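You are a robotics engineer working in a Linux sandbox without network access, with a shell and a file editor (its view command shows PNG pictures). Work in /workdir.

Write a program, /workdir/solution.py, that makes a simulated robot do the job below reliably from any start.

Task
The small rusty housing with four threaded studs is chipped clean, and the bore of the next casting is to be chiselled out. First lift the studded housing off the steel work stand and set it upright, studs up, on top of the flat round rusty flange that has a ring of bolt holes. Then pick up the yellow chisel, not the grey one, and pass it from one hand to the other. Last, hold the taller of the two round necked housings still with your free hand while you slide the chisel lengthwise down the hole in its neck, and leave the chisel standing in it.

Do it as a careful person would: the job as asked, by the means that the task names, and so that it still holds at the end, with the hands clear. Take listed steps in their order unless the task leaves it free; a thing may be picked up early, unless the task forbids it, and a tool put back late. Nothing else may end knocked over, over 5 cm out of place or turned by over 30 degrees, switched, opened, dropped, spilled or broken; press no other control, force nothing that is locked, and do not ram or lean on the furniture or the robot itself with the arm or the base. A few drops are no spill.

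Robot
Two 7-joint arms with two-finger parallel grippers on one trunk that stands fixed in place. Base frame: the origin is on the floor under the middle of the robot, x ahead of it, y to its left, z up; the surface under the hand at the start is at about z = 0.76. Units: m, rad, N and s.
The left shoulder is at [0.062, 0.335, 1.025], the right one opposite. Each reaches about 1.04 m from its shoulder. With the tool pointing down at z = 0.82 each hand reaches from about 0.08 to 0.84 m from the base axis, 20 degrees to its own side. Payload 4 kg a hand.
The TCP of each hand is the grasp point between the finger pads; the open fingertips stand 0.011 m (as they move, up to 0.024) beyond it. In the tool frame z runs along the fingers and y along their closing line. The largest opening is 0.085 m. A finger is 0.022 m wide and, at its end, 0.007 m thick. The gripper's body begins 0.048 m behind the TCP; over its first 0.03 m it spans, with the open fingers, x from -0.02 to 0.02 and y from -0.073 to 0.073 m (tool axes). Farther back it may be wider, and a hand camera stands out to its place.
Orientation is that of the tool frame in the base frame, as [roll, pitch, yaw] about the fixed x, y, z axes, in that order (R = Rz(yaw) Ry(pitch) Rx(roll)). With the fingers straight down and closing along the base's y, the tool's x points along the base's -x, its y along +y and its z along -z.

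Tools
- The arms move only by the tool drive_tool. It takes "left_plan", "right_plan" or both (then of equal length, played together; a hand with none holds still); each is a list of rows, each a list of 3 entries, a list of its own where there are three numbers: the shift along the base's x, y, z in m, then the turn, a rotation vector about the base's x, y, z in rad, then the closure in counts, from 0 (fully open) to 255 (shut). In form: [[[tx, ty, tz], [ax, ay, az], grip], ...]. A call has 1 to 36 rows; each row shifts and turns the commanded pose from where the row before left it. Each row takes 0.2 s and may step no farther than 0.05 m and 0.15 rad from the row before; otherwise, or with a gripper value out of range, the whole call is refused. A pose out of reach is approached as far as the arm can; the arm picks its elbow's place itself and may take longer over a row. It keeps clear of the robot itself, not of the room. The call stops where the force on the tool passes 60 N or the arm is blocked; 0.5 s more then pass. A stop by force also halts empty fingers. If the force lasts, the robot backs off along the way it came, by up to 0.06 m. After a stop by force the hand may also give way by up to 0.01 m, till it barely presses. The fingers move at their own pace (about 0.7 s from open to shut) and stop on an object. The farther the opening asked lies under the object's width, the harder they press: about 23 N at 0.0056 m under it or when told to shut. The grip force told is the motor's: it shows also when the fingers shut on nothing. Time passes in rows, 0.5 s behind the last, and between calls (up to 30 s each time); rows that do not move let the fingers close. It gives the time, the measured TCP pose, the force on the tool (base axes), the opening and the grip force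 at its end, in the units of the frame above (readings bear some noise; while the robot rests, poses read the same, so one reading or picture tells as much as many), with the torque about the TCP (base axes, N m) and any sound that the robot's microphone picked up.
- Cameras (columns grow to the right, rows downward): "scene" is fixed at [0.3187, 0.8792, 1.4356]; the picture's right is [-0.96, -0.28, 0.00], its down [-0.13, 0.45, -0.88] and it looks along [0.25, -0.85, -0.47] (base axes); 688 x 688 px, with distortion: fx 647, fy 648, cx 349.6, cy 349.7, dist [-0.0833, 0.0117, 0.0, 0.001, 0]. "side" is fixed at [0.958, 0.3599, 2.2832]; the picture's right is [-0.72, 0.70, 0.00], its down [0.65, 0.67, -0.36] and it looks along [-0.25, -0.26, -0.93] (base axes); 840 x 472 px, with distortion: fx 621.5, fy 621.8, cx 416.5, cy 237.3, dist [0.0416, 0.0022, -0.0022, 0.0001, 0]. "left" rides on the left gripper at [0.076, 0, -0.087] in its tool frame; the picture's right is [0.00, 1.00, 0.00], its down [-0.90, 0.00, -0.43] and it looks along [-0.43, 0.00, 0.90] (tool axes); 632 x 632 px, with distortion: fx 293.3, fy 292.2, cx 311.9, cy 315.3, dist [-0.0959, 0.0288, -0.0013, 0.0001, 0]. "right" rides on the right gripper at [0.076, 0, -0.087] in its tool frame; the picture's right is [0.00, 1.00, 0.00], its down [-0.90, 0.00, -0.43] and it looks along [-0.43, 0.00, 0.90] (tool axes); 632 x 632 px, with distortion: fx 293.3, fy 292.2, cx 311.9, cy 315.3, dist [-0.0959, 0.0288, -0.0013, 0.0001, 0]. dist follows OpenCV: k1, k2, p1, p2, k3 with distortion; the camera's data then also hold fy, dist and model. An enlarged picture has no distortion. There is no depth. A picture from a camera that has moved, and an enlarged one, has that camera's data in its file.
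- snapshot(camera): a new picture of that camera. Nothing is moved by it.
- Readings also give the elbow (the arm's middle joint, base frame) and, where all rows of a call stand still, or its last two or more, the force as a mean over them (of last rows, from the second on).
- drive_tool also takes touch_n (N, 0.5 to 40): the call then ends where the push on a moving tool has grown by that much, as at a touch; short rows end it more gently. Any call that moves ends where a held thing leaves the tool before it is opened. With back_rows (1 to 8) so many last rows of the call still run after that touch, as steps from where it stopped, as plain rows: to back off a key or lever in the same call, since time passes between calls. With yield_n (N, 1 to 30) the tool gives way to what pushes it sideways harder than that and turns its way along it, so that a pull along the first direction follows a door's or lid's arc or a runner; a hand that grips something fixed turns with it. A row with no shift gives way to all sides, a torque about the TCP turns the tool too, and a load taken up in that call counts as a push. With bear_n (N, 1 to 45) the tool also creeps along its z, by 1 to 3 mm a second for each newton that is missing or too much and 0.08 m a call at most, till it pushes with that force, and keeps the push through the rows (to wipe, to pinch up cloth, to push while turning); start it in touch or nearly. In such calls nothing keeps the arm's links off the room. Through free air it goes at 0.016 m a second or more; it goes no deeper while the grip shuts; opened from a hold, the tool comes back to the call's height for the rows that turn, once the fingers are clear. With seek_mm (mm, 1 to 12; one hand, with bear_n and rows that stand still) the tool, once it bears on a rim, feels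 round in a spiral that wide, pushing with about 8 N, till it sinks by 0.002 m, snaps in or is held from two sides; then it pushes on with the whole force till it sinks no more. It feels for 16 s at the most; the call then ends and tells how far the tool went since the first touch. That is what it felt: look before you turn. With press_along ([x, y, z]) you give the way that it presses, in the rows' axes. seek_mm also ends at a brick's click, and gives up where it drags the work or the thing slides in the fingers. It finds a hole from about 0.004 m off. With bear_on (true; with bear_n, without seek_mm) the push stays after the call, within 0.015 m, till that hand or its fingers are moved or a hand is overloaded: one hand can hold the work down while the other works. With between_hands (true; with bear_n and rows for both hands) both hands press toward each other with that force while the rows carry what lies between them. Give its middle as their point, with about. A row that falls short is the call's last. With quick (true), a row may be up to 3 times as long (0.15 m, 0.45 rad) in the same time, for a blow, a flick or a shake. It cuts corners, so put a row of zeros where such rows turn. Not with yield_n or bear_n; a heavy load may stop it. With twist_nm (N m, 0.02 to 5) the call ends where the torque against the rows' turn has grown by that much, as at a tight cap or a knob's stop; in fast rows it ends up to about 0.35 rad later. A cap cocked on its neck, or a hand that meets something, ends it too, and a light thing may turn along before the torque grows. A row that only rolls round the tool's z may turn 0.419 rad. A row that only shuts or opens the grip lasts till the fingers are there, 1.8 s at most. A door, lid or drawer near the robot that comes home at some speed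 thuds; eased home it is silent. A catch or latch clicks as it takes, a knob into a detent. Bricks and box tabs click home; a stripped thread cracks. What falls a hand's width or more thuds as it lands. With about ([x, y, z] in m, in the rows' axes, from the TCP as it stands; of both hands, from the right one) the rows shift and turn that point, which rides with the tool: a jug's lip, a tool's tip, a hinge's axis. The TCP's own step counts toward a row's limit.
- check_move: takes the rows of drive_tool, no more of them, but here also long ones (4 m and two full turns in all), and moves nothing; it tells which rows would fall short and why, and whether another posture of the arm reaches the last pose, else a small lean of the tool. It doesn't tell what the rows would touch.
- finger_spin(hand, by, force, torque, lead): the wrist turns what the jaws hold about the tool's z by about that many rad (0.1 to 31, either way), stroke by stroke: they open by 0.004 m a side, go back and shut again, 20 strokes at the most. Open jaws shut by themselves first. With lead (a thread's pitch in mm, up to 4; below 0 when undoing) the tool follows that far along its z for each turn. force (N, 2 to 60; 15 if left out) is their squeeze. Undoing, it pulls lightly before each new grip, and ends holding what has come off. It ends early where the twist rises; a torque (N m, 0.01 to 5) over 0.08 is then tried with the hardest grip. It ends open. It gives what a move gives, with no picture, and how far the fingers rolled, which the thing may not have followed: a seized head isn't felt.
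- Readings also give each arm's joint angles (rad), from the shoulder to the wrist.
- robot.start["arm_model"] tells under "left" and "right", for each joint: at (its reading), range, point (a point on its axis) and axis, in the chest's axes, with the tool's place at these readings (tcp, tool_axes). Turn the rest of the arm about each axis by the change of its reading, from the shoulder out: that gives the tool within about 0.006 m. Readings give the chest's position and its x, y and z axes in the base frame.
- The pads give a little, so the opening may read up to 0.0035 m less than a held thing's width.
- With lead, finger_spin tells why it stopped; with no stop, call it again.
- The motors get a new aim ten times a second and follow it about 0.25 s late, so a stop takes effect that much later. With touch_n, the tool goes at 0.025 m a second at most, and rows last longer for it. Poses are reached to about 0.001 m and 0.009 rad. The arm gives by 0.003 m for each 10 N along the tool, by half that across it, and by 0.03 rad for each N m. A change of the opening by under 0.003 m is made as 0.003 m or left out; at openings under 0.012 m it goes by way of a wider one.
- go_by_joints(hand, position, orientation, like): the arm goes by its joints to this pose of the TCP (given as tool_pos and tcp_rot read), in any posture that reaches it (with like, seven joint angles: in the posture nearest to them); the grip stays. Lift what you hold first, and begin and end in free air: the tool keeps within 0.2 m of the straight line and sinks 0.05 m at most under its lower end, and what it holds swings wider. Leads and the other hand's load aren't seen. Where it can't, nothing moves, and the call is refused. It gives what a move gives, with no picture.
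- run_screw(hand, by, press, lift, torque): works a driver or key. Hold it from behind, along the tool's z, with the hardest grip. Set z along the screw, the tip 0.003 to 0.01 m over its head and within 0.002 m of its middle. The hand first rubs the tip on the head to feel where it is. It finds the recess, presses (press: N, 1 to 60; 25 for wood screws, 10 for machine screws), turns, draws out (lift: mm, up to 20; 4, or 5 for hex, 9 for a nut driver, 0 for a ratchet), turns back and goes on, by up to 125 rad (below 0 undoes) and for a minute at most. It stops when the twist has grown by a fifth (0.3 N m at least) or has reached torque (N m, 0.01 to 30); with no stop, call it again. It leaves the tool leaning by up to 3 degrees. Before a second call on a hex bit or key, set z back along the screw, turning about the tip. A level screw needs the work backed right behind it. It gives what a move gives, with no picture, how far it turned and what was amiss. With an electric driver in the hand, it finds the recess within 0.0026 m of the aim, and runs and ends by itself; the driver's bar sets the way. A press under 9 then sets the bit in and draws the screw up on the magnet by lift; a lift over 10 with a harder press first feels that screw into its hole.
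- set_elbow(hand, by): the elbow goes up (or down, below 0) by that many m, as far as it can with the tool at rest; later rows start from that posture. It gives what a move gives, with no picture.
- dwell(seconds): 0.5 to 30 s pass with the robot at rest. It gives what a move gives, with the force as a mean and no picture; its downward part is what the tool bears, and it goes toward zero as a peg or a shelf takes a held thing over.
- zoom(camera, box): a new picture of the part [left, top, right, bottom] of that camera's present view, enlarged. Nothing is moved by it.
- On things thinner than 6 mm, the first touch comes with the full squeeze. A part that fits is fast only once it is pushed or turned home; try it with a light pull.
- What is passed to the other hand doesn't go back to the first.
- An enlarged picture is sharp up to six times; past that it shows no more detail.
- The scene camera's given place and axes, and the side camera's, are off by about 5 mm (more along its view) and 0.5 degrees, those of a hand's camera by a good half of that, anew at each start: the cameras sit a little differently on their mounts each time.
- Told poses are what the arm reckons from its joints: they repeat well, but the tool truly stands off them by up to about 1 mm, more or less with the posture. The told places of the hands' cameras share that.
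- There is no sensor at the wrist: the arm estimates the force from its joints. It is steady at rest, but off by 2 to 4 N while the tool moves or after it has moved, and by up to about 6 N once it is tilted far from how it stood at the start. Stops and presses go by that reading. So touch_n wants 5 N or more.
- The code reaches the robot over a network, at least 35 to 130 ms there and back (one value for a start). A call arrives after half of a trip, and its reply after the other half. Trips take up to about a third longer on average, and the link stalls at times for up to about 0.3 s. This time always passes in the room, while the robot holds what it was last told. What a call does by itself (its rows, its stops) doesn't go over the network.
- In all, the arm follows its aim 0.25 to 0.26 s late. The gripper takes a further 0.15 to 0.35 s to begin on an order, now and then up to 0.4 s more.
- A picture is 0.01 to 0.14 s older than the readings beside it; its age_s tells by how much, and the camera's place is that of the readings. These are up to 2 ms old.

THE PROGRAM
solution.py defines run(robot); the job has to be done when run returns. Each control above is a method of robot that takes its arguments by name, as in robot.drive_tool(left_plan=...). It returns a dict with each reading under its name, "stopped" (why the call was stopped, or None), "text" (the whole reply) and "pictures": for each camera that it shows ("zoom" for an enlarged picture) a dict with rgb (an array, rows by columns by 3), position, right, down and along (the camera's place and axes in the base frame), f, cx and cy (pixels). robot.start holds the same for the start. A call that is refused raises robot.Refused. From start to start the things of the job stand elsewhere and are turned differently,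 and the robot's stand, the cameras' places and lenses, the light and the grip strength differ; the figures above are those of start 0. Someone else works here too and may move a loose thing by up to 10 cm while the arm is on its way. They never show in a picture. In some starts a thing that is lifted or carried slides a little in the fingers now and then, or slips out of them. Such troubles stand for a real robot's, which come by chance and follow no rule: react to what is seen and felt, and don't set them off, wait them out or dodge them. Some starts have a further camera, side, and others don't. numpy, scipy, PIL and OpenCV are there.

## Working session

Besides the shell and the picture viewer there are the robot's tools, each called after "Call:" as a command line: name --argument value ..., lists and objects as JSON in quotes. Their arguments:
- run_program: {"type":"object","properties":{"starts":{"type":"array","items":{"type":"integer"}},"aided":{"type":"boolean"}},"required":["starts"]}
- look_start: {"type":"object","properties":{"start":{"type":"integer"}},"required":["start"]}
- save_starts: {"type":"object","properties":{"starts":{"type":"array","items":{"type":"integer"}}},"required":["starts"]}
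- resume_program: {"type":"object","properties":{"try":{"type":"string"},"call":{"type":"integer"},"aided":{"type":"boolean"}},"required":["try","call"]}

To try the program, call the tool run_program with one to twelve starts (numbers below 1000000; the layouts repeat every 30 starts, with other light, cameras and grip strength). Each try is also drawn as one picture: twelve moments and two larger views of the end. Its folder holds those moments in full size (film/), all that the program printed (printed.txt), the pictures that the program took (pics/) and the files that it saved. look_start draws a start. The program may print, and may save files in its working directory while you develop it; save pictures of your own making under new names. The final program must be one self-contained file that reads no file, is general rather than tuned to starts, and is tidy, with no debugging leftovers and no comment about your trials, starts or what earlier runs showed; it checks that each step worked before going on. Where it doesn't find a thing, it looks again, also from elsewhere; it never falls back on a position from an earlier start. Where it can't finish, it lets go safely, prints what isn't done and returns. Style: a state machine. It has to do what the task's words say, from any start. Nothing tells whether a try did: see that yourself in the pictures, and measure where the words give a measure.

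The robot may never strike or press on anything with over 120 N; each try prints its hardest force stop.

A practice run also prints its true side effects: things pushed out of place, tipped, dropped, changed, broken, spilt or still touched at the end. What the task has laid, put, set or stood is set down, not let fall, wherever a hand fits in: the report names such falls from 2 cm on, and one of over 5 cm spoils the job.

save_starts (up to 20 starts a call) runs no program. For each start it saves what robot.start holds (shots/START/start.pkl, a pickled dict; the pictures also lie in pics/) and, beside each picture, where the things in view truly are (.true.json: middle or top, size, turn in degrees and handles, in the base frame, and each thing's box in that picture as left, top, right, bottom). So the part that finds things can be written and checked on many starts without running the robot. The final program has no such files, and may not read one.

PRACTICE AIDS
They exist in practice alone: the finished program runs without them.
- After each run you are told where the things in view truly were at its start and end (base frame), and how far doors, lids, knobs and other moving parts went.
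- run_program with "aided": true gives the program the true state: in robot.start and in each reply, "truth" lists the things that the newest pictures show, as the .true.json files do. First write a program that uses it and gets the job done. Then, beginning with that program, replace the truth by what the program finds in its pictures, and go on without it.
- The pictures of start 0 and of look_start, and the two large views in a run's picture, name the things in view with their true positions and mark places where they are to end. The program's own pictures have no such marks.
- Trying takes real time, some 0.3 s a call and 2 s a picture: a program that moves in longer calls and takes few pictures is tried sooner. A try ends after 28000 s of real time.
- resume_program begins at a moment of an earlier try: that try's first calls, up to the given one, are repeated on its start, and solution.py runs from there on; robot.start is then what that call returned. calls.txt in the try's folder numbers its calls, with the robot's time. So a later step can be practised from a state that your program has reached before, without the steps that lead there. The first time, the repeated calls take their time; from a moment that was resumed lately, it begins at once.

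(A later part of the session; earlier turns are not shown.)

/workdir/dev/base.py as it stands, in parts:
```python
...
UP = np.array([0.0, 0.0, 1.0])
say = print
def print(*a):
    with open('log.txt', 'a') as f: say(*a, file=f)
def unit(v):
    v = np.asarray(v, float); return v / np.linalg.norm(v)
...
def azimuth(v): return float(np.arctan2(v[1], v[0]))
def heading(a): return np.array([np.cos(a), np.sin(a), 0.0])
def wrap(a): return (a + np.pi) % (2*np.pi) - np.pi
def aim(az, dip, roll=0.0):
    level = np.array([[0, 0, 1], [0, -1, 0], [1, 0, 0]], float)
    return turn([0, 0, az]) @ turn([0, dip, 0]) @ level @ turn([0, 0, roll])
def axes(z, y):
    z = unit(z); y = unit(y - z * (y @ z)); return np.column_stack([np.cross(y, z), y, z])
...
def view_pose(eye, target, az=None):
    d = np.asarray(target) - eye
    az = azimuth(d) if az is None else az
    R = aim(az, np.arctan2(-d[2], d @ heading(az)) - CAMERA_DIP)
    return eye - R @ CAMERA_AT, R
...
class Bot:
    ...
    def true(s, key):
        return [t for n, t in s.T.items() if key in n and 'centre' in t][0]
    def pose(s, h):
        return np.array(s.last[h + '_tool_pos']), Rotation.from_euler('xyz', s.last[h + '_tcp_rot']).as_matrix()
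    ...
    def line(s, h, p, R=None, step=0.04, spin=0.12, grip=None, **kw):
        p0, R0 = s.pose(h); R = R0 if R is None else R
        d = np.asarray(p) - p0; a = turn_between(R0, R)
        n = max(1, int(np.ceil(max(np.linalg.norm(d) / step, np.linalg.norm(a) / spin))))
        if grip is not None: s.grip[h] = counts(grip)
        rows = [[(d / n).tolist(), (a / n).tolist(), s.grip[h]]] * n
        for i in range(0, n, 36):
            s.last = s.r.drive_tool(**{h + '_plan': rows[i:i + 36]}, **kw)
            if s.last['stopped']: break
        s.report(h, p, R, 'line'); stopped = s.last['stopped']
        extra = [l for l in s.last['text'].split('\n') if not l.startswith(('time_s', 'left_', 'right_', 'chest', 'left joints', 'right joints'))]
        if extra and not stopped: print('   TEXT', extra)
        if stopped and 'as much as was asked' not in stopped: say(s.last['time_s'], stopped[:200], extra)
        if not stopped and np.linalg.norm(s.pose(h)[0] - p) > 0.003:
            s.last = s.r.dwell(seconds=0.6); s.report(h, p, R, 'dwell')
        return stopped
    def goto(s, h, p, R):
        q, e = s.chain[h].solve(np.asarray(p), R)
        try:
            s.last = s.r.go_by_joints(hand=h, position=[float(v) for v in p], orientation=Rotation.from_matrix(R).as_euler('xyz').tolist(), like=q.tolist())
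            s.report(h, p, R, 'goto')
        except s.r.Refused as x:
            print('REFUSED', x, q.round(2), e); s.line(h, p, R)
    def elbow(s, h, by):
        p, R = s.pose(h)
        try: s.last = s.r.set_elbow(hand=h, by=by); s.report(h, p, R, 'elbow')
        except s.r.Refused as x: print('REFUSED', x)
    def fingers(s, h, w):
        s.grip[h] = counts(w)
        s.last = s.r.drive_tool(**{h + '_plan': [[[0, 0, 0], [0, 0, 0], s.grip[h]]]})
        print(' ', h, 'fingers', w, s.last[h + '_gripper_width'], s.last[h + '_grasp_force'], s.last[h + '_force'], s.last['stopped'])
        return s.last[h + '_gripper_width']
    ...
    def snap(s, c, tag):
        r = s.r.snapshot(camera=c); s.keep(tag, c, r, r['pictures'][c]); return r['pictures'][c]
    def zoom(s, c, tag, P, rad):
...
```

View /workdir/view/a.png

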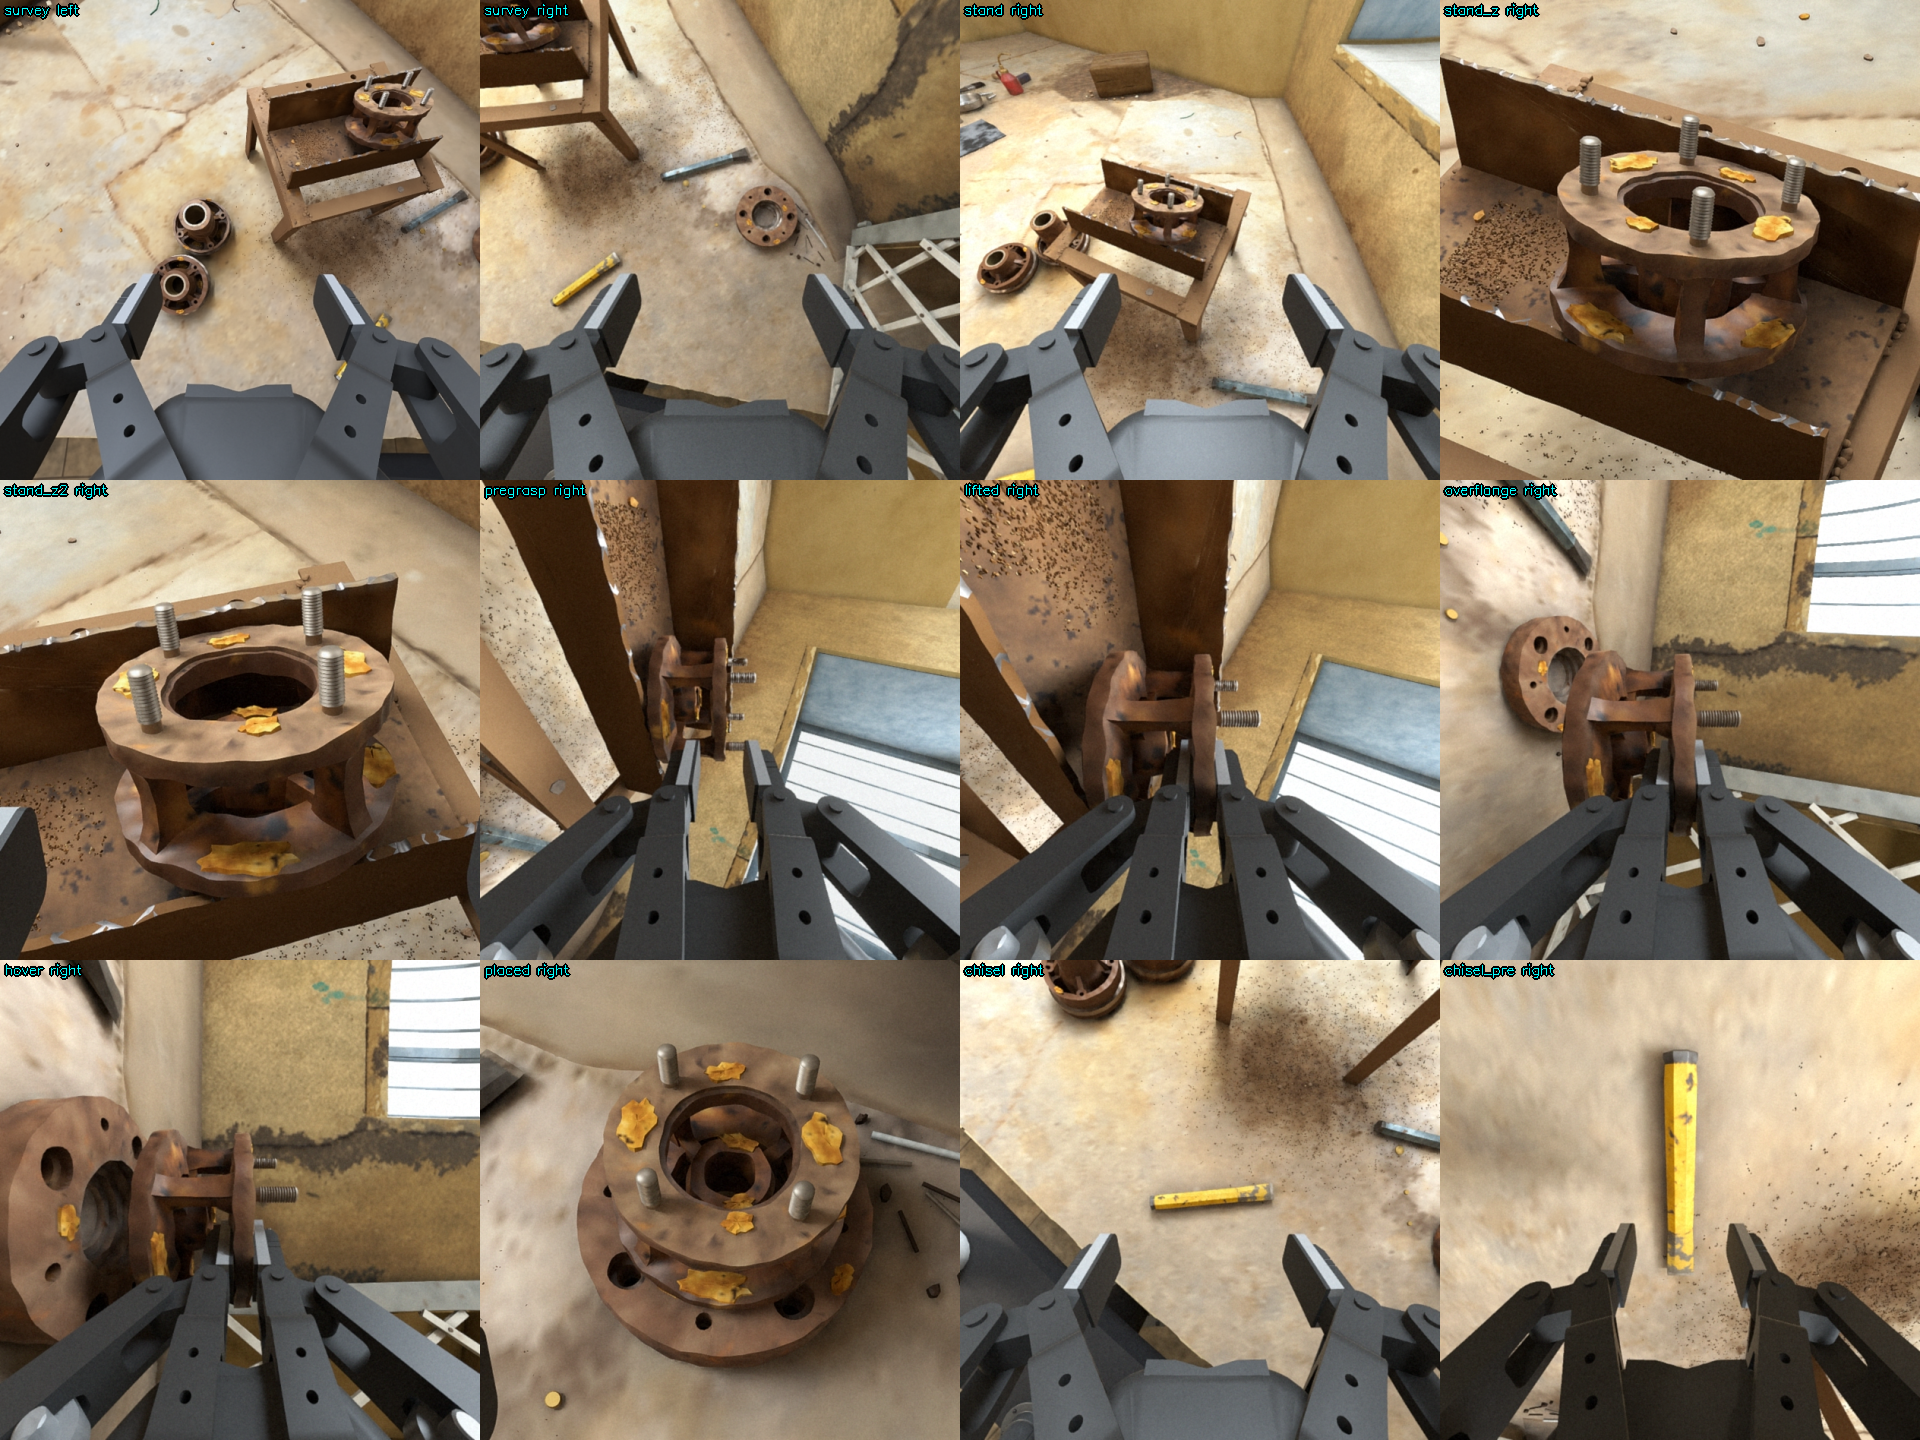

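```bash
cd /workdir/dev && python3 - <<'EOF'
s=open('base.py').read()
s=s.replace("if extra and not stopped: print('   TEXT', extra)","if [e for e in extra if not e.startswith('stops so')] and not stopped: say(s.last['time_s'], '   TEXT', extra)")
s=s.replace("say(s.last['time_s'], stopped[:200], extra)","say(s.last['time_s'], stopped[:70], extra[0][:30], s.pose(h)[0])")
open('base.py','w').write(s)
EOF
cat > ex3.py <<'EOF'

rad = np.radians
class Lost(Exception): pass
def run(robot):
    b = Bot(robot)
    try: job(b, robot)
    except Lost as e:
        key, h = e.args
        b.line(h, b.pose(h)[0] + UP * 0.1, grip=0.085) if key == 'yellow' else (b.line(h, b.pose(h)[0] - b.pose(h)[1][:, 2] * 0.05, grip=0.024), b.line(h, b.pose(h)[0] + UP * 0.1))
        b.snap('side', 'lost'); t = b.true(key); say('LOST', key, h, t['centre'], t['yaw'], t['tilt']); X = np.array(t['centre'])
        o = 'left' if h == 'right' else 'right'
        b.goto(o, *view_pose(np.array([0.5, 0.38 if o == 'left' else -0.38, 1.30]), [0.6, 0.38 if o == 'left' else -0.38, 0.76], az=0.0))
        for off in ([-0.1, 0.08, 0.33], [-0.1, -0.08, 0.33]):
            b.goto(h, *view_pose(X + off, X, az=azimuth(X - b.chain[h].shoulder))); b.snap(h, 'lost'); b.zoom(h, 'lost_z', X, 0.13)
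def job(b, robot):
    cen = lambda k: np.array(b.true(k)['centre'])
    seen = {}
    def tell(k, still=False):
        t = b.true(k); print('   TRUE', k, t['centre'], t['yaw'], t['tilt'])
        moved = still and k in seen and np.linalg.norm(seen[k] - cen(k)) > 0.004
        if moved: say(b.last['time_s'], 'MOVED', k, seen[k], t['centre'], t['yaw'], t['tilt'])
        seen[k] = cen(k); return moved
    def rel(h, k):
        p, R = b.pose(h); say('  rel', h, k, ((cen(k) - p) @ R).round(3), b.true(k)['tilt'], b.last[h + '_gripper_width'])
    def carry(h, k, *a, **kw):
        b.line(h, *a, **kw)
        if b.last[h + '_gripper_width'] < 0.004: raise Lost(k, h)
    for k in ('studded', 'flange', 'yellow', 'tall bearing'): tell(k)
    b.goto('left', *view_pose(np.array([0.64, 0.28, 1.32]), [0.72, 0.24, 0.76], az=-0.2))
    b.snap('left', 'survey')
    b.goto('right', *view_pose(np.array([0.55, -0.25, 1.32]), [0.55, -0.25, 0.76], az=0.1))
    b.snap('right', 'survey')
    b.goto('right', *view_pose(np.array([0.74, -0.08, 1.30]), [0.86, 0.02, 0.95]))
    b.snap('right', 'stand'); H = cen('studded'); b.zoom('right', 'stand_z', H, 0.10)
    n = unit([0.4116, 0.1083, 0.9049]); ex = unit([0.9102, 0.0009, -0.4141]); R = axes(ex, n)
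    b.goto('right', *view_pose(H + [-0.13, 0.0, 0.20], H))
    b.zoom('right', 'stand_z2', H, 0.09); tell('studded', True); H = cen('studded')
    G = H + n * 0.012 - ex * 0.040
    b.goto('right', G - ex * 0.12 + n * 0.03, R)
    b.line('right', G - ex * 0.055, R, grip=0.024)
    b.snap('right', 'pregrasp'); tell('studded', True)
    G = cen('studded') + n * 0.012 - ex * 0.040
    b.line('right', G - ex * 0.055, R)
    b.line('right', G, R, touch_n=10)
    b.snap('right', 'grasp')
    if tell('studded', True): raise Lost('studded', 'right')
    b.fingers('right', 0)
    carry('right', 'studded', G + [-0.008, 0, 0.06], R, step=0.012)
    b.snap('right', 'lifted'); tell('studded')
    F = cen('flange'); az = rad(-30); R = aim(az, 0, -np.pi / 2)
    carry('right', 'studded', G + [-0.22, -0.10, 0.04], aim(-0.2, 0.2, -np.pi / 2), step=0.03, spin=0.08)
    P = F - heading(az) * 0.12 + UP * 0.155
    carry('right', 'studded', np.r_[(b.pose('right')[0][:2] + P[:2]) / 2, 0.94], aim(az, 0.1, -np.pi / 2), step=0.03, spin=0.08)
    carry('right', 'studded', P, R, step=0.03, spin=0.08)
    b.snap('right', 'overflange'); tell('studded'); tell('flange', True); F = cen('flange'); rel('right', 'studded')
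    P = F - heading(az) * 0.039 + UP * (0.015 + 0.0485)
    carry('right', 'studded', P + UP * 0.025, R, step=0.02, spin=0.06)
    b.snap('right', 'hover'); tell('studded')
    if tell('flange', True): P = cen('flange') - heading(az) * 0.039 + UP * (0.015 + 0.0485); carry('right', 'studded', P + UP * 0.025, R, step=0.02)
    b.line('right', P - UP * 0.01, R, step=0.003, touch_n=7)
    b.snap('right', 'down'); tell('flange', True)
    b.fingers('right', 0.024)
    b.line('right', P - heading(az) * 0.05, R, step=0.015)
    b.line('right', P - heading(az) * 0.07 + UP * 0.16, aim(az, 0.6, -np.pi / 2), grip=0.085)
    b.goto('right', *view_pose(F + [-0.08, 0.03, 0.32], F, az=azimuth(F - b.chain['right'].shoulder)))
    b.zoom('right', 'placed', F + UP * 0.03, 0.11); tell('studded'); tell('flange', True)
    for attempt in range(2):
        C = cen('yellow')
        b.goto('right', *view_pose(C + [-0.03, 0, 0.36], C, az=azimuth(C - b.chain['right'].shoulder)))
        b.snap('right', 'chisel'); tell('yellow', True); C = cen('yellow'); blade = rad(b.true('yellow')['yaw'])
        R = aim(blade + np.pi, np.pi / 2)
        b.goto('right', C + UP * 0.15, R)
        b.line('right', C + UP * 0.09, R, grip=0.05)
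        b.snap('right', 'chisel_pre')
        if tell('yellow', True): continue
        G = np.r_[C[:2], 0.7865]
        b.line('right', G + UP * 0.025, R)
        b.snap('right', 'chisel_near')
        if tell('yellow', True): b.line('right', G + UP * 0.12); continue
        b.line('right', G, R, touch_n=10)
        b.snap('right', 'chisel_at')
        if tell('yellow', True): b.line('right', G + UP * 0.12); continue
        break
    b.fingers('right', 0)
    carry('right', 'yellow', np.r_[G[:2], 0.90], R, step=0.02)
    b.snap('right', 'chisel_up'); tell('yellow')
    M = np.array([0.56, 0.10, 0.95]); azr = rad(45)
    q7 = b.last['right_joint angles'][6]; want = wrap(azr - blade - np.pi)
    if abs(want) > 1.2 and want * q7 > 0: want -= np.sign(want) * 2 * np.pi
    V = np.array([0.52, -0.03, 0.90])
    for k in (0.5, 1.0):
        carry('right', 'yellow', np.r_[G[:2], 0.9] * (1 - k) + k * V, aim(blade + np.pi + k * want, np.pi / 2))
    carry('right', 'yellow', M, aim(azr, 0), spin=0.09)
    b.elbow('right', 0.3)
    dip = rad(30); RL = aim(rad(-45), dip)
    T = M + heading(azr) * 0.0155 + UP * 0.075
    b.goto('left', T - RL[:, 2] * 0.12 + UP * 0.03, RL)
    b.line('left', T - heading(rad(-45)) * 0.13 - UP * 0.01, aim(rad(-45), rad(10)), grip=0.085)
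    b.snap('left', 'offer'); b.snap('right', 'offer'); tell('yellow'); rel('right', 'yellow')
    if b.last['right_gripper_width'] < 0.01: raise Lost('yellow', 'right')
    C = cen('yellow'); T = C + UP * 0.07 - RL[:, 2] * 0.005
    b.line('left', T - RL[:, 2] * 0.05, RL, grip=0.05)
    b.snap('left', 'offer2')
    b.line('left', T, RL, touch_n=10)
    b.fingers('left', 0)
    b.fingers('right', 0.05)
    b.line('right', M - heading(azr) * 0.07 + UP * 0.01, aim(azr, 0.1), step=0.025, grip=0.05)
    b.fingers('right', 0.085)
    b.snap('right', 'passed'); tell('yellow'); rel('left', 'yellow')
    if b.last['left_gripper_width'] < 0.01: raise Lost('yellow', 'left')
    off = cen('yellow') - b.pose('left')[0]
    tell('tall bearing', True); B = cen('tall bearing'); neck = np.r_[B[:2], 0.857]
    carry('left', 'yellow', np.array([0.50, 0.22, 1.02]), RL, step=0.03)
    d = neck - b.chain['right'].shoulder; azh = azimuth(d); RH = aim(azh, rad(14))
    b.line('right', neck - heading(azh) * 0.10 + UP * 0.13, aim(azh, rad(14)), grip=0.085)
    b.snap('right', 'neck'); tell('tall bearing', True); B = cen('tall bearing'); neck = np.r_[B[:2], 0.857]
    b.line('right', neck - heading(azh) * 0.055 + UP * 0.05, RH, step=0.02)
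    b.line('right', neck - heading(azh) * 0.05, RH, step=0.02)
    b.snap('right', 'neck2'); tell('tall bearing', True)
    b.line('right', neck - heading(azh) * 0.004, RH, touch_n=12)
    b.fingers('right', 0)
    P = np.r_[B[:2], 0.878 + 0.098 + 0.015] - off
    carry('left', 'yellow', np.array([0.50, 0.32, 1.08]), RL, step=0.03)
    carry('left', 'yellow', P - heading(rad(-45)) * 0.10 + UP * 0.02, RL, step=0.03)
    carry('left', 'yellow', P, RL, step=0.02)
    b.snap('right', 'tip'); tell('yellow'); tell('tall bearing', True); rel('left', 'yellow')
    P[:2] += (cen('tall bearing') - cen('yellow'))[:2]
    b.line('left', P, RL)
    b.line('left', P - UP * 0.145, RL, step=0.005, touch_n=7)
    b.snap('right', 'in'); tell('yellow')
    b.fingers('left', 0.05)
    b.line('left', b.pose('left')[0] - RL[:, 2] * 0.14, RL, step=0.02)
    b.fingers('right', 0.085)
    b.line('right', neck - heading(azh) * 0.055, RH, step=0.02)
    b.line('right', neck - heading(azh) * 0.12 + UP * 0.13, RH, step=0.03)
    b.snap('right', 'end'); b.snap('left', 'end'); tell('yellow'); tell('tall bearing')
EOF
python3 - <<'EOF'
s=open('/workdir/dev/ex3.py').read()
# bring the chisel beside the bore before the right hand comes in, so the arms do not cross
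s=s.replace("carry('left', 'yellow', np.array([0.50, 0.22, 1.02]), RL, step=0.03)","carry('left', 'yellow', np.r_[B[:2], 1.085] - heading(rad(-45)) * 0.09, RL, step=0.03)")
s=s.replace("    carry('left', 'yellow', np.array([0.50, 0.32, 1.08]), RL, step=0.03)\n    carry('left', 'yellow', P - heading(rad(-45)) * 0.10 + UP * 0.02, RL, step=0.03)\n","")
open('/workdir/dev/ex3.py','w').write(s)
EOF
cat base.py ex3.py > ../solution.py
```

```text
(no output)
```

Call:
run_program --starts '[4,5,6,8,10,11,12,13,14,16]' --aided true

```text
start 4: the program ran to its end; ended at 138 s after 80 calls; force stops 0; side effects: none; picture: runs/007_start4/film.png
truly, at the start (base frame, m): studded suction housing middle [0.872, 0.003, 1.022], turned -87.0 degrees; adapter flange middle [0.693, -0.461, 0.775], turned -82.0 degrees; yellow cold chisel middle [0.564, -0.242, 0.771], turned 172.0 degrees; tall bearing housing middle [0.744, 0.313, 0.819], turned -65.0 degrees; tall housing bush top [0.744, 0.313, 0.76], turned -90.0 degrees
truly, at the end (base frame, m): studded suction housing middle [0.695, -0.462, 0.827], turned -120.0 degrees; adapter flange middle [0.693, -0.461, 0.775], turned -82.0 degrees; yellow cold chisel middle [0.744, 0.31, 0.858], turned 44.0 degrees; tall bearing housing middle [0.743, 0.312, 0.819], turned -64.0 degrees; scale flake middle [0.806, 0.132, 0.967], turned -70.0 degrees; scale flake middle [0.848, 0.138, 0.967], turned 20.0 degrees; short bearing housing middle [0.605, 0.361, 0.794], turned -43.0 degrees; steel work stand middle [0.87, 0.042, 0.892], turned -75.0 degrees; rust flake middle [0.551, 0.619, 0.762], turned 103.0 degrees; rust flake middle [1.013, 0.264, 0.762], turned 87.0 degrees
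truly, parts that move: lattice gate turns from 32 (shut) to -35 (open) degrees: 0 at the start, 0 to 0 on the way, 0 at the end
  rel right studded [ 0.001 -0.011  0.04 ] 1 0.0084
93.9    TEXT ['left hand out of reach, approached as far as the arm can: row 3 (row 3: joint 4 at its end (1 is at the shoulder); short by 0.022 m and 0.07 rad)']
  rel right yellow [ 0.    -0.     0.016] 90 0.022
  rel left yellow [-0.061 -0.001  0.041] 90 0.0217
  rel left yellow [-0.061 -0.     0.041] 90 0.0217

start 5: the program ran to its end; ended at 133 s after 80 calls; force stops 0; side effects: none; picture: runs/007_start5/film.png
truly, at the start (base frame, m): studded suction housing middle [0.873, 0.053, 1.022], turned -87.0 degrees; adapter flange middle [0.693, -0.411, 0.775], turned -82.0 degrees; yellow cold chisel middle [0.512, -0.052, 0.771], turned 168.0 degrees; tall bearing housing middle [0.744, 0.363, 0.819], turned -65.0 degrees; tall housing bush top [0.744, 0.363, 0.76], turned -90.0 degrees
truly, at the end (base frame, m): studded suction housing middle [0.693, -0.41, 0.827], turned -120.0 degrees; adapter flange middle [0.693, -0.411, 0.775], turned -82.0 degrees; yellow cold chisel middle [0.737, 0.358, 0.858], turned 44.0 degrees; tall bearing housing middle [0.743, 0.362, 0.819], turned -68.0 degrees; tall housing bush top [0.743, 0.362, 0.76], turned -93.0 degrees; scale flake middle [0.806, 0.182, 0.967], turned -70.0 degrees; scale flake middle [0.848, 0.188, 0.967], turned 20.0 degrees; short bearing housing middle [0.605, 0.411, 0.794], turned -43.0 degrees; steel work stand middle [0.87, 0.092, 0.892], turned -75.0 degrees; rust flake middle [0.551, 0.669, 0.762], turned 103.0 degrees; rust flake middle [1.013, 0.314, 0.762], turned 87.0 degrees
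truly, parts that move: lattice gate turns from 32 (shut) to -35 (open) degrees: 0 at the start, 0 to 0 on the way, 0 at the end; slatted gate leaf turns from 0 (shut) to 170 (open) degrees: 0 at the start, 0 to 0 on the way, 0 at the end
38.5 stopped in row 6 (right hand): the arm was blocked; the commanded pose stops so far: 1 [0.8344 0.0569 1.0561]
  rel right studded [ 0.001 -0.012  0.038] 1 0.0084
92.0    TEXT ['left hand out of reach, approached as far as the arm can: row 3 (row 3: joint 4 at its end (1 is at the shoulder); short by 0.022 m and 0.07 rad)', 'stops so far: 1']
  rel right yellow [ 0.    -0.     0.016] 90 0.0221
  rel left yellow [-0.06   0.     0.041] 90 0.0216
  rel left yellow [-0.059 -0.     0.041] 90 0.0216

start 6: the program ran to its end; ended at 141 s after 88 calls; force stops 0; side effects: none; picture: runs/007_start6/film.png
truly, at the start (base frame, m): studded suction housing middle [0.872, 0.003, 1.022], turned -87.0 degrees; adapter flange middle [0.693, -0.461, 0.775], turned -82.0 degrees; yellow cold chisel middle [0.537, -0.222, 0.771], turned 179.0 degrees; tall bearing housing middle [0.744, 0.313, 0.819], turned -65.0 degrees; tall housing bush top [0.744, 0.313, 0.76], turned -90.0 degrees
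truly, at the end (base frame, m): studded suction housing middle [0.694, -0.462, 0.827], turned -120.0 degrees; adapter flange middle [0.693, -0.461, 0.775], turned -82.0 degrees; yellow cold chisel middle [0.738, 0.308, 0.858], turned 45.0 degrees; tall bearing housing middle [0.744, 0.312, 0.819], turned -65.0 degrees; tall housing bush top [0.744, 0.312, 0.76], turned -90.0 degrees; scale flake middle [0.806, 0.132, 0.967], turned -70.0 degrees; scale flake middle [0.848, 0.138, 0.967], turned 20.0 degrees; short bearing housing middle [0.605, 0.361, 0.794], turned -43.0 degrees; steel work stand middle [0.87, 0.042, 0.892], turned -75.0 degrees; rust flake middle [0.551, 0.619, 0.762], turned 103.0 degrees; rust flake middle [1.013, 0.264, 0.762], turned 87.0 degrees
truly, parts that move: lattice gate turns from 32 (shut) to -35 (open) degrees: 0 at the start, 0 to 0 on the way, 0 at the end
  rel right studded [-0.    -0.012  0.04 ] 1 0.0085
70.4 MOVED yellow [ 0.537 -0.222  0.771] [0.589, -0.245, 0.771] 180.0 0
74.0 MOVED yellow [ 0.589 -0.245  0.771] [0.61, -0.255, 0.771] 180.0 0
101.0    TEXT ['left hand out of reach, approached as far as the arm can: row 3 (row 3: joint 4 at its end (1 is at the shoulder); short by 0.022 m and 0.07 rad)']
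  rel right yellow [-0.    -0.     0.016] 90 0.022
  rel left yellow [-0.06  -0.     0.041] 90 0.0215
  rel left yellow [-0.06  0.    0.04] 90 0.0215

start 8: the program ran to its end; ended at 147 s after 80 calls; force stops 0; side effects: none; picture: runs/007_start8/film.png
truly, at the start (base frame, m): studded suction housing middle [0.873, 0.053, 1.022], turned -87.0 degrees; adapter flange middle [0.693, -0.411, 0.775], turned -82.0 degrees; yellow cold chisel middle [0.493, -0.124, 0.771], turned 1.0 degrees; tall bearing housing middle [0.744, 0.363, 0.819], turned -65.0 degrees; tall housing bush top [0.744, 0.363, 0.76], turned -90.0 degrees
truly, at the end (base frame, m): studded suction housing middle [0.694, -0.411, 0.827], turned -119.0 degrees; adapter flange middle [0.693, -0.411, 0.775], turned -82.0 degrees; yellow cold chisel middle [0.747, 0.367, 0.858], turned -134.0 degrees; tall bearing housing middle [0.743, 0.362, 0.819], turned -66.0 degrees; tall housing bush top [0.743, 0.362, 0.76], turned -91.0 degrees; scale flake middle [0.806, 0.182, 0.967], turned -70.0 degrees; scale flake middle [0.848, 0.188, 0.967], turned 20.0 degrees; short bearing housing middle [0.605, 0.411, 0.794], turned -43.0 degrees; steel work stand middle [0.87, 0.092, 0.892], turned -75.0 degrees; rust flake middle [0.551, 0.669, 0.762], turned 103.0 degrees; rust flake middle [1.013, 0.314, 0.762], turned 87.0 degrees
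truly, parts that move: lattice gate turns from 32 (shut) to -35 (open) degrees: 0 at the start, 0 to 0 on the way, 0 at the end
39.0 stopped in row 6 (right hand): the arm was blocked; the commanded pose stops so far: 1 [0.8368 0.0562 1.0641]
  rel right studded [ 0.    -0.012  0.039] 1 0.0083
103.0    TEXT ['left hand out of reach, approached as far as the arm can: row 3 (row 3: joint 4 at its end (1 is at the shoulder); short by 0.022 m and 0.07 rad)', 'stops so far: 1']
  rel right yellow [0.    0.001 0.016] 90 0.0221
  rel left yellow [-0.06  -0.001  0.04 ] 90 0.0215
  rel left yellow [-0.06  -0.001  0.04 ] 90 0.0215

start 10: the program ran to its end; ended at 89 s after 53 calls; force stops 0; side effects: none; picture: runs/007_start10/film.png
truly, at the start (base frame, m): studded suction housing middle [0.873, 0.053, 1.022], turned -87.0 degrees; adapter flange middle [0.693, -0.411, 0.775], turned -82.0 degrees; yellow cold chisel middle [0.454, -0.299, 0.771], turned 130.0 degrees; tall bearing housing middle [0.744, 0.363, 0.819], turned -65.0 degrees; tall housing bush top [0.744, 0.363, 0.76], turned -90.0 degrees
truly, at the end (base frame, m): studded suction housing middle [0.695, -0.412, 0.827], turned -120.0 degrees; adapter flange middle [0.693, -0.411, 0.775], turned -82.0 degrees; yellow cold chisel middle [0.455, -0.3, 0.771], turned 133.0 degrees; tall bearing housing middle [0.744, 0.363, 0.819], turned -65.0 degrees; tall housing bush top [0.744, 0.363, 0.76], turned -90.0 degrees; brass slug middle [0.653, -0.301, 0.761], turned -90.0 degrees; brass slug middle [0.691, -0.262, 0.761], turned -90.0 degrees; short bearing housing middle [0.605, 0.411, 0.794], turned -43.0 degrees; scale flake middle [0.806, 0.182, 0.967], turned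 -70.0 degrees; swarf crumb middle [0.618, -0.491, 0.762], turned 110.0 degrees; brass slug middle [0.74, -0.207, 0.761], turned -90.0 degrees; swarf crumb middle [0.615, -0.509, 0.762], turned 10.0 degrees
truly, parts that move: lattice gate turns from 32 (shut) to -35 (open) degrees: 0 at the start, 0 to 0 on the way, 0 at the end
38.7 stopped in row 5 (right hand): the arm was blocked; the commanded pose stops so far: 1 [0.8344 0.0564 1.0645]
  rel right studded [ 0.    -0.012  0.041] 0 0.0084
76.0 stopped in row 4 (right hand): the held thing left the tool; the comma stops so far: 1 [ 0.4538 -0.2994  0.858 ]
LOST yellow right [0.455, -0.3, 0.771] 133.0 0
87.5    TEXT ['right hand out of reach, approached as far as the arm can: row 1 (row 1: joint 4 at its end (1 is at the shoulder); short by 0.027 m and 0.017 rad)', 'stops so far: 1']

start 11: the program ran to its end; ended at 141 s after 80 calls; force stops 0; side effects: none; picture: runs/007_start11/film.png
truly, at the start (base frame, m): studded suction housing middle [0.873, 0.053, 1.022], turned -87.0 degrees; adapter flange middle [0.693, -0.411, 0.775], turned -82.0 degrees; yellow cold chisel middle [0.505, -0.192, 0.771], turned 102.0 degrees; tall bearing housing middle [0.744, 0.363, 0.819], turned -65.0 degrees; tall housing bush top [0.744, 0.363, 0.76], turned -90.0 degrees
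truly, at the end (base frame, m): studded suction housing middle [0.694, -0.412, 0.827], turned -120.0 degrees; adapter flange middle [0.693, -0.411, 0.775], turned -82.0 degrees; yellow cold chisel middle [0.738, 0.358, 0.857], turned 44.0 degrees; tall bearing housing middle [0.743, 0.363, 0.819], turned -65.0 degrees; tall housing bush top [0.743, 0.363, 0.76], turned -90.0 degrees; scale flake middle [0.806, 0.182, 0.967], turned -70.0 degrees; scale flake middle [0.848, 0.188, 0.967], turned 20.0 degrees; short bearing housing middle [0.605, 0.411, 0.794], turned -43.0 degrees; steel work stand middle [0.87, 0.092, 0.892], turned -75.0 degrees; rust flake middle [0.551, 0.669, 0.762], turned 103.0 degrees; rust flake middle [1.013, 0.314, 0.762], turned 87.0 degrees
truly, parts that move: lattice gate turns from 32 (shut) to -35 (open) degrees: 0 at the start, 0 to 0 on the way, 0 at the end; slatted gate leaf turns from 0 (shut) to 170 (open) degrees: 0 at the start, 0 to 0 on the way, 0 at the end
40.8 stopped in row 6 (right hand): the arm was blocked; the commanded pose stops so far: 1 [0.8351 0.0556 1.0753]
  rel right studded [-0.001 -0.012  0.04 ] 1 0.0084
98.7    TEXT ['left hand out of reach, approached as far as the arm can: row 3 (row 3: joint 4 at its end (1 is at the shoulder); short by 0.022 m and 0.07 rad)', 'stops so far: 1']
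  rel right yellow [-0.001 -0.001  0.016] 90 0.022
  rel left yellow [-0.061 -0.     0.04 ] 90 0.0216
  rel left yellow [-0.06   0.001  0.04 ] 90 0.0216

start 12: the program ran to its end; ended at 137 s after 80 calls; force stops 0; side effects: none; picture: runs/007_start12/film.png
truly, at the start (base frame, m): studded suction housing middle [0.873, 0.053, 1.022], turned -87.0 degrees; adapter flange middle [0.693, -0.411, 0.775], turned -82.0 degrees; yellow cold chisel middle [0.512, 0.007, 0.771], turned 138.0 degrees; tall bearing housing middle [0.744, 0.363, 0.819], turned -65.0 degrees; tall housing bush top [0.744, 0.363, 0.76], turned -90.0 degrees
truly, at the end (base frame, m): studded suction housing middle [0.694, -0.411, 0.827], turned -120.0 degrees; adapter flange middle [0.693, -0.411, 0.775], turned -82.0 degrees; yellow cold chisel middle [0.747, 0.369, 0.858], turned -135.0 degrees; tall bearing housing middle [0.743, 0.362, 0.819], turned -66.0 degrees; tall housing bush top [0.743, 0.362, 0.76], turned -91.0 degrees; scale flake middle [0.806, 0.182, 0.967], turned -70.0 degrees; scale flake middle [0.848, 0.188, 0.967], turned 20.0 degrees; short bearing housing middle [0.605, 0.411, 0.794], turned -43.0 degrees; steel work stand middle [0.87, 0.092, 0.892], turned -75.0 degrees; rust flake middle [0.551, 0.669, 0.762], turned 103.0 degrees; rust flake middle [1.013, 0.314, 0.762], turned 87.0 degrees
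truly, parts that move: lattice gate turns from 32 (shut) to -35 (open) degrees: 0 at the start, 0 to 0 on the way, 0 at the end
40.3 stopped in row 6 (right hand): the arm was blocked; the commanded pose stops so far: 1 [0.8369 0.0561 1.0585]
  rel right studded [ 0.001 -0.012  0.039] 1 0.0085
96.2    TEXT ['left hand out of reach, approached as far as the arm can: row 3 (row 3: joint 4 at its end (1 is at the shoulder); short by 0.022 m and 0.07 rad)', 'stops so far: 1']
  rel right yellow [ 0.    -0.     0.017] 90 0.022
  rel left yellow [-0.061  0.001  0.04 ] 90 0.0216
  rel left yellow [-0.06   0.001  0.039] 90 0.0216

start 13: the program ran to its end; ended at 99 s after 53 calls; force stops 0; side effects: none; picture: runs/007_start13/film.png
truly, at the start (base frame, m): studded suction housing middle [0.872, 0.003, 1.022], turned -87.0 degrees; adapter flange middle [0.693, -0.461, 0.775], turned -82.0 degrees; yellow cold chisel middle [0.444, -0.368, 0.771], turned -62.0 degrees; tall bearing housing middle [0.744, 0.313, 0.819], turned -65.0 degrees; tall housing bush top [0.744, 0.313, 0.76], turned -90.0 degrees
truly, at the end (base frame, m): studded suction housing middle [0.694, -0.462, 0.827], turned -120.0 degrees; adapter flange middle [0.693, -0.461, 0.775], turned -82.0 degrees; yellow cold chisel middle [0.443, -0.369, 0.771], turned -53.0 degrees; tall bearing housing middle [0.744, 0.313, 0.819], turned -65.0 degrees; tall housing bush top [0.744, 0.313, 0.76], turned -90.0 degrees; lattice gate middle [0.476, -0.686, 1.183], turned to 0.0 degrees (shut 32.0, open -35.0); slatted gate leaf middle [0.364, -0.741, 1.186], turned to 0.0 degrees (shut 0.0, open 170.0); swarf crumb middle [0.615, -0.559, 0.762], turned 10.0 degrees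; rusty wire offcut middle [0.611, -0.585, 0.761], turned -112.0 degrees; swarf crumb middle [0.605, -0.61, 0.762], turned 60.0 degrees; rusty wire offcut middle [0.651, -0.547, 0.761], turned 168.0 degrees; brass slug middle [0.653, -0.351, 0.761], turned -90.0 degrees; steel wire offcut middle [0.646, -0.573, 0.761], turned -167.0 degrees; red thread cap middle [0.497, -0.743, 0.768], turned -90.0 degrees; rusty wire offcut middle [0.628, -0.614, 0.761], turned -134.0 degrees; rusty wire offcut middle [0.658, -0.579, 0.761], turned -146.0 degrees
truly, parts that move: lattice gate turns from 32 (shut) to -35 (open) degrees: 0 at the start, 0 to 0 on the way, 0 at the end; slatted gate leaf turns from 0 (shut) to 170 (open) degrees: 0 at the start, 0 to 0 on the way, 0 at the end
  rel right studded [-0.001 -0.012  0.04 ] 1 0.0084
81.0 stopped in row 6 (right hand): the held thing left the tool; the comma stopped in row 6 (right hand): [ 0.4443 -0.3681  0.8817]
LOST yellow right [0.443, -0.369, 0.771] -53.0 0
88.2    TEXT ['right hand out of reach, approached as far as the arm can: row 16 (row 16: joint 4 at its end (1 is at the shoulder); short by 0.006 m and 0.105 rad)']

start 14: the program ran to its end; ended at 158 s after 88 calls; force stops 0; side effects: none; picture: runs/007_start14/film.png
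truly, at the start (base frame, m): studded suction housing middle [0.873, 0.053, 1.022], turned -87.0 degrees; adapter flange middle [0.693, -0.411, 0.775], turned -82.0 degrees; yellow cold chisel middle [0.451, -0.14, 0.771], turned -76.0 degrees; tall bearing housing middle [0.744, 0.363, 0.819], turned -65.0 degrees; tall housing bush top [0.744, 0.363, 0.76], turned -90.0 degrees
truly, at the end (base frame, m): studded suction housing middle [0.695, -0.41, 0.827], turned -120.0 degrees; adapter flange middle [0.693, -0.411, 0.775], turned -82.0 degrees; yellow cold chisel middle [0.748, 0.368, 0.858], turned -135.0 degrees; tall bearing housing middle [0.744, 0.362, 0.819], turned -66.0 degrees; tall housing bush top [0.744, 0.362, 0.76], turned -91.0 degrees; scale flake middle [0.806, 0.182, 0.967], turned -70.0 degrees; scale flake middle [0.848, 0.188, 0.967], turned 20.0 degrees; short bearing housing middle [0.605, 0.411, 0.794], turned -43.0 degrees; steel work stand middle [0.87, 0.092, 0.892], turned -75.0 degrees; rust flake middle [0.551, 0.669, 0.762], turned 103.0 degrees; rust flake middle [1.013, 0.314, 0.762], turned 87.0 degrees
truly, parts that move: lattice gate turns from 32 (shut) to -35 (open) degrees: 0 at the start, 0 to 0 on the way, 0 at the end
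40.4 stopped in row 6 (right hand): the arm was blocked; the commanded pose stops so far: 1 [0.8352 0.0559 1.0626]
  rel right studded [ 0.001 -0.011  0.04 ] 1 0.0084
75.4 MOVED yellow [ 0.451 -0.14   0.771] [0.501, -0.167, 0.771] -78.0 0
112.0    TEXT ['left hand out of reach, approached as far as the arm can: row 3 (row 3: joint 4 at its end (1 is at the shoulder); short by 0.022 m and 0.07 rad)', 'stops so far: 1']
  rel right yellow [ 0.001 -0.     0.016] 90 0.022
  rel left yellow [-0.06   0.001  0.04 ] 90 0.0216
  rel left yellow [-0.059  0.     0.04 ] 90 0.0216

start 16: the program ran to its end; ended at 137 s after 80 calls; force stops 0; side effects: none; picture: runs/007_start16/film.png
truly, at the start (base frame, m): studded suction housing middle [0.872, 0.003, 1.022], turned -87.0 degrees; adapter flange middle [0.693, -0.461, 0.775], turned -82.0 degrees; yellow cold chisel middle [0.458, -0.402, 0.771], turned -75.0 degrees; tall bearing housing middle [0.744, 0.314, 0.819], turned -65.0 degrees; tall housing bush top [0.744, 0.314, 0.76], turned -90.0 degrees
truly, at the end (base frame, m): studded suction housing middle [0.695, -0.462, 0.827], turned -120.0 degrees; adapter flange middle [0.693, -0.461, 0.775], turned -82.0 degrees; yellow cold chisel middle [0.743, 0.312, 0.858], turned 44.0 degrees; tall bearing housing middle [0.742, 0.313, 0.819], turned -65.0 degrees; tall housing bush top [0.742, 0.313, 0.76], turned -90.0 degrees; scale flake middle [0.806, 0.132, 0.967], turned -70.0 degrees; scale flake middle [0.848, 0.138, 0.967], turned 20.0 degrees; short bearing housing middle [0.605, 0.361, 0.794], turned -43.0 degrees; steel work stand middle [0.87, 0.042, 0.892], turned -75.0 degrees; rust flake middle [0.551, 0.619, 0.762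], turned 103.0 degrees; rust flake middle [1.013, 0.264, 0.762], turned 87.0 degrees
truly, parts that move: lattice gate turns from 32 (shut) to -35 (open) degrees: 0 at the start, 0 to 0 on the way, 0 at the end; slatted gate leaf turns from 0 (shut) to 170 (open) degrees: 0 at the start, 0 to 0 on the way, 0 at the end
  rel right studded [ 0.001 -0.012  0.041] 0 0.0083
97.0    TEXT ['left hand out of reach, approached as far as the arm can: row 3 (row 3: joint 4 at its end (1 is at the shoulder); short by 0.022 m and 0.07 rad)']
  rel right yellow [0.001 0.    0.016] 90 0.0221
  rel left yellow [-0.06  0.    0.04] 90 0.0216
  rel left yellow [-0.06   0.001  0.04 ] 90 0.0216
```

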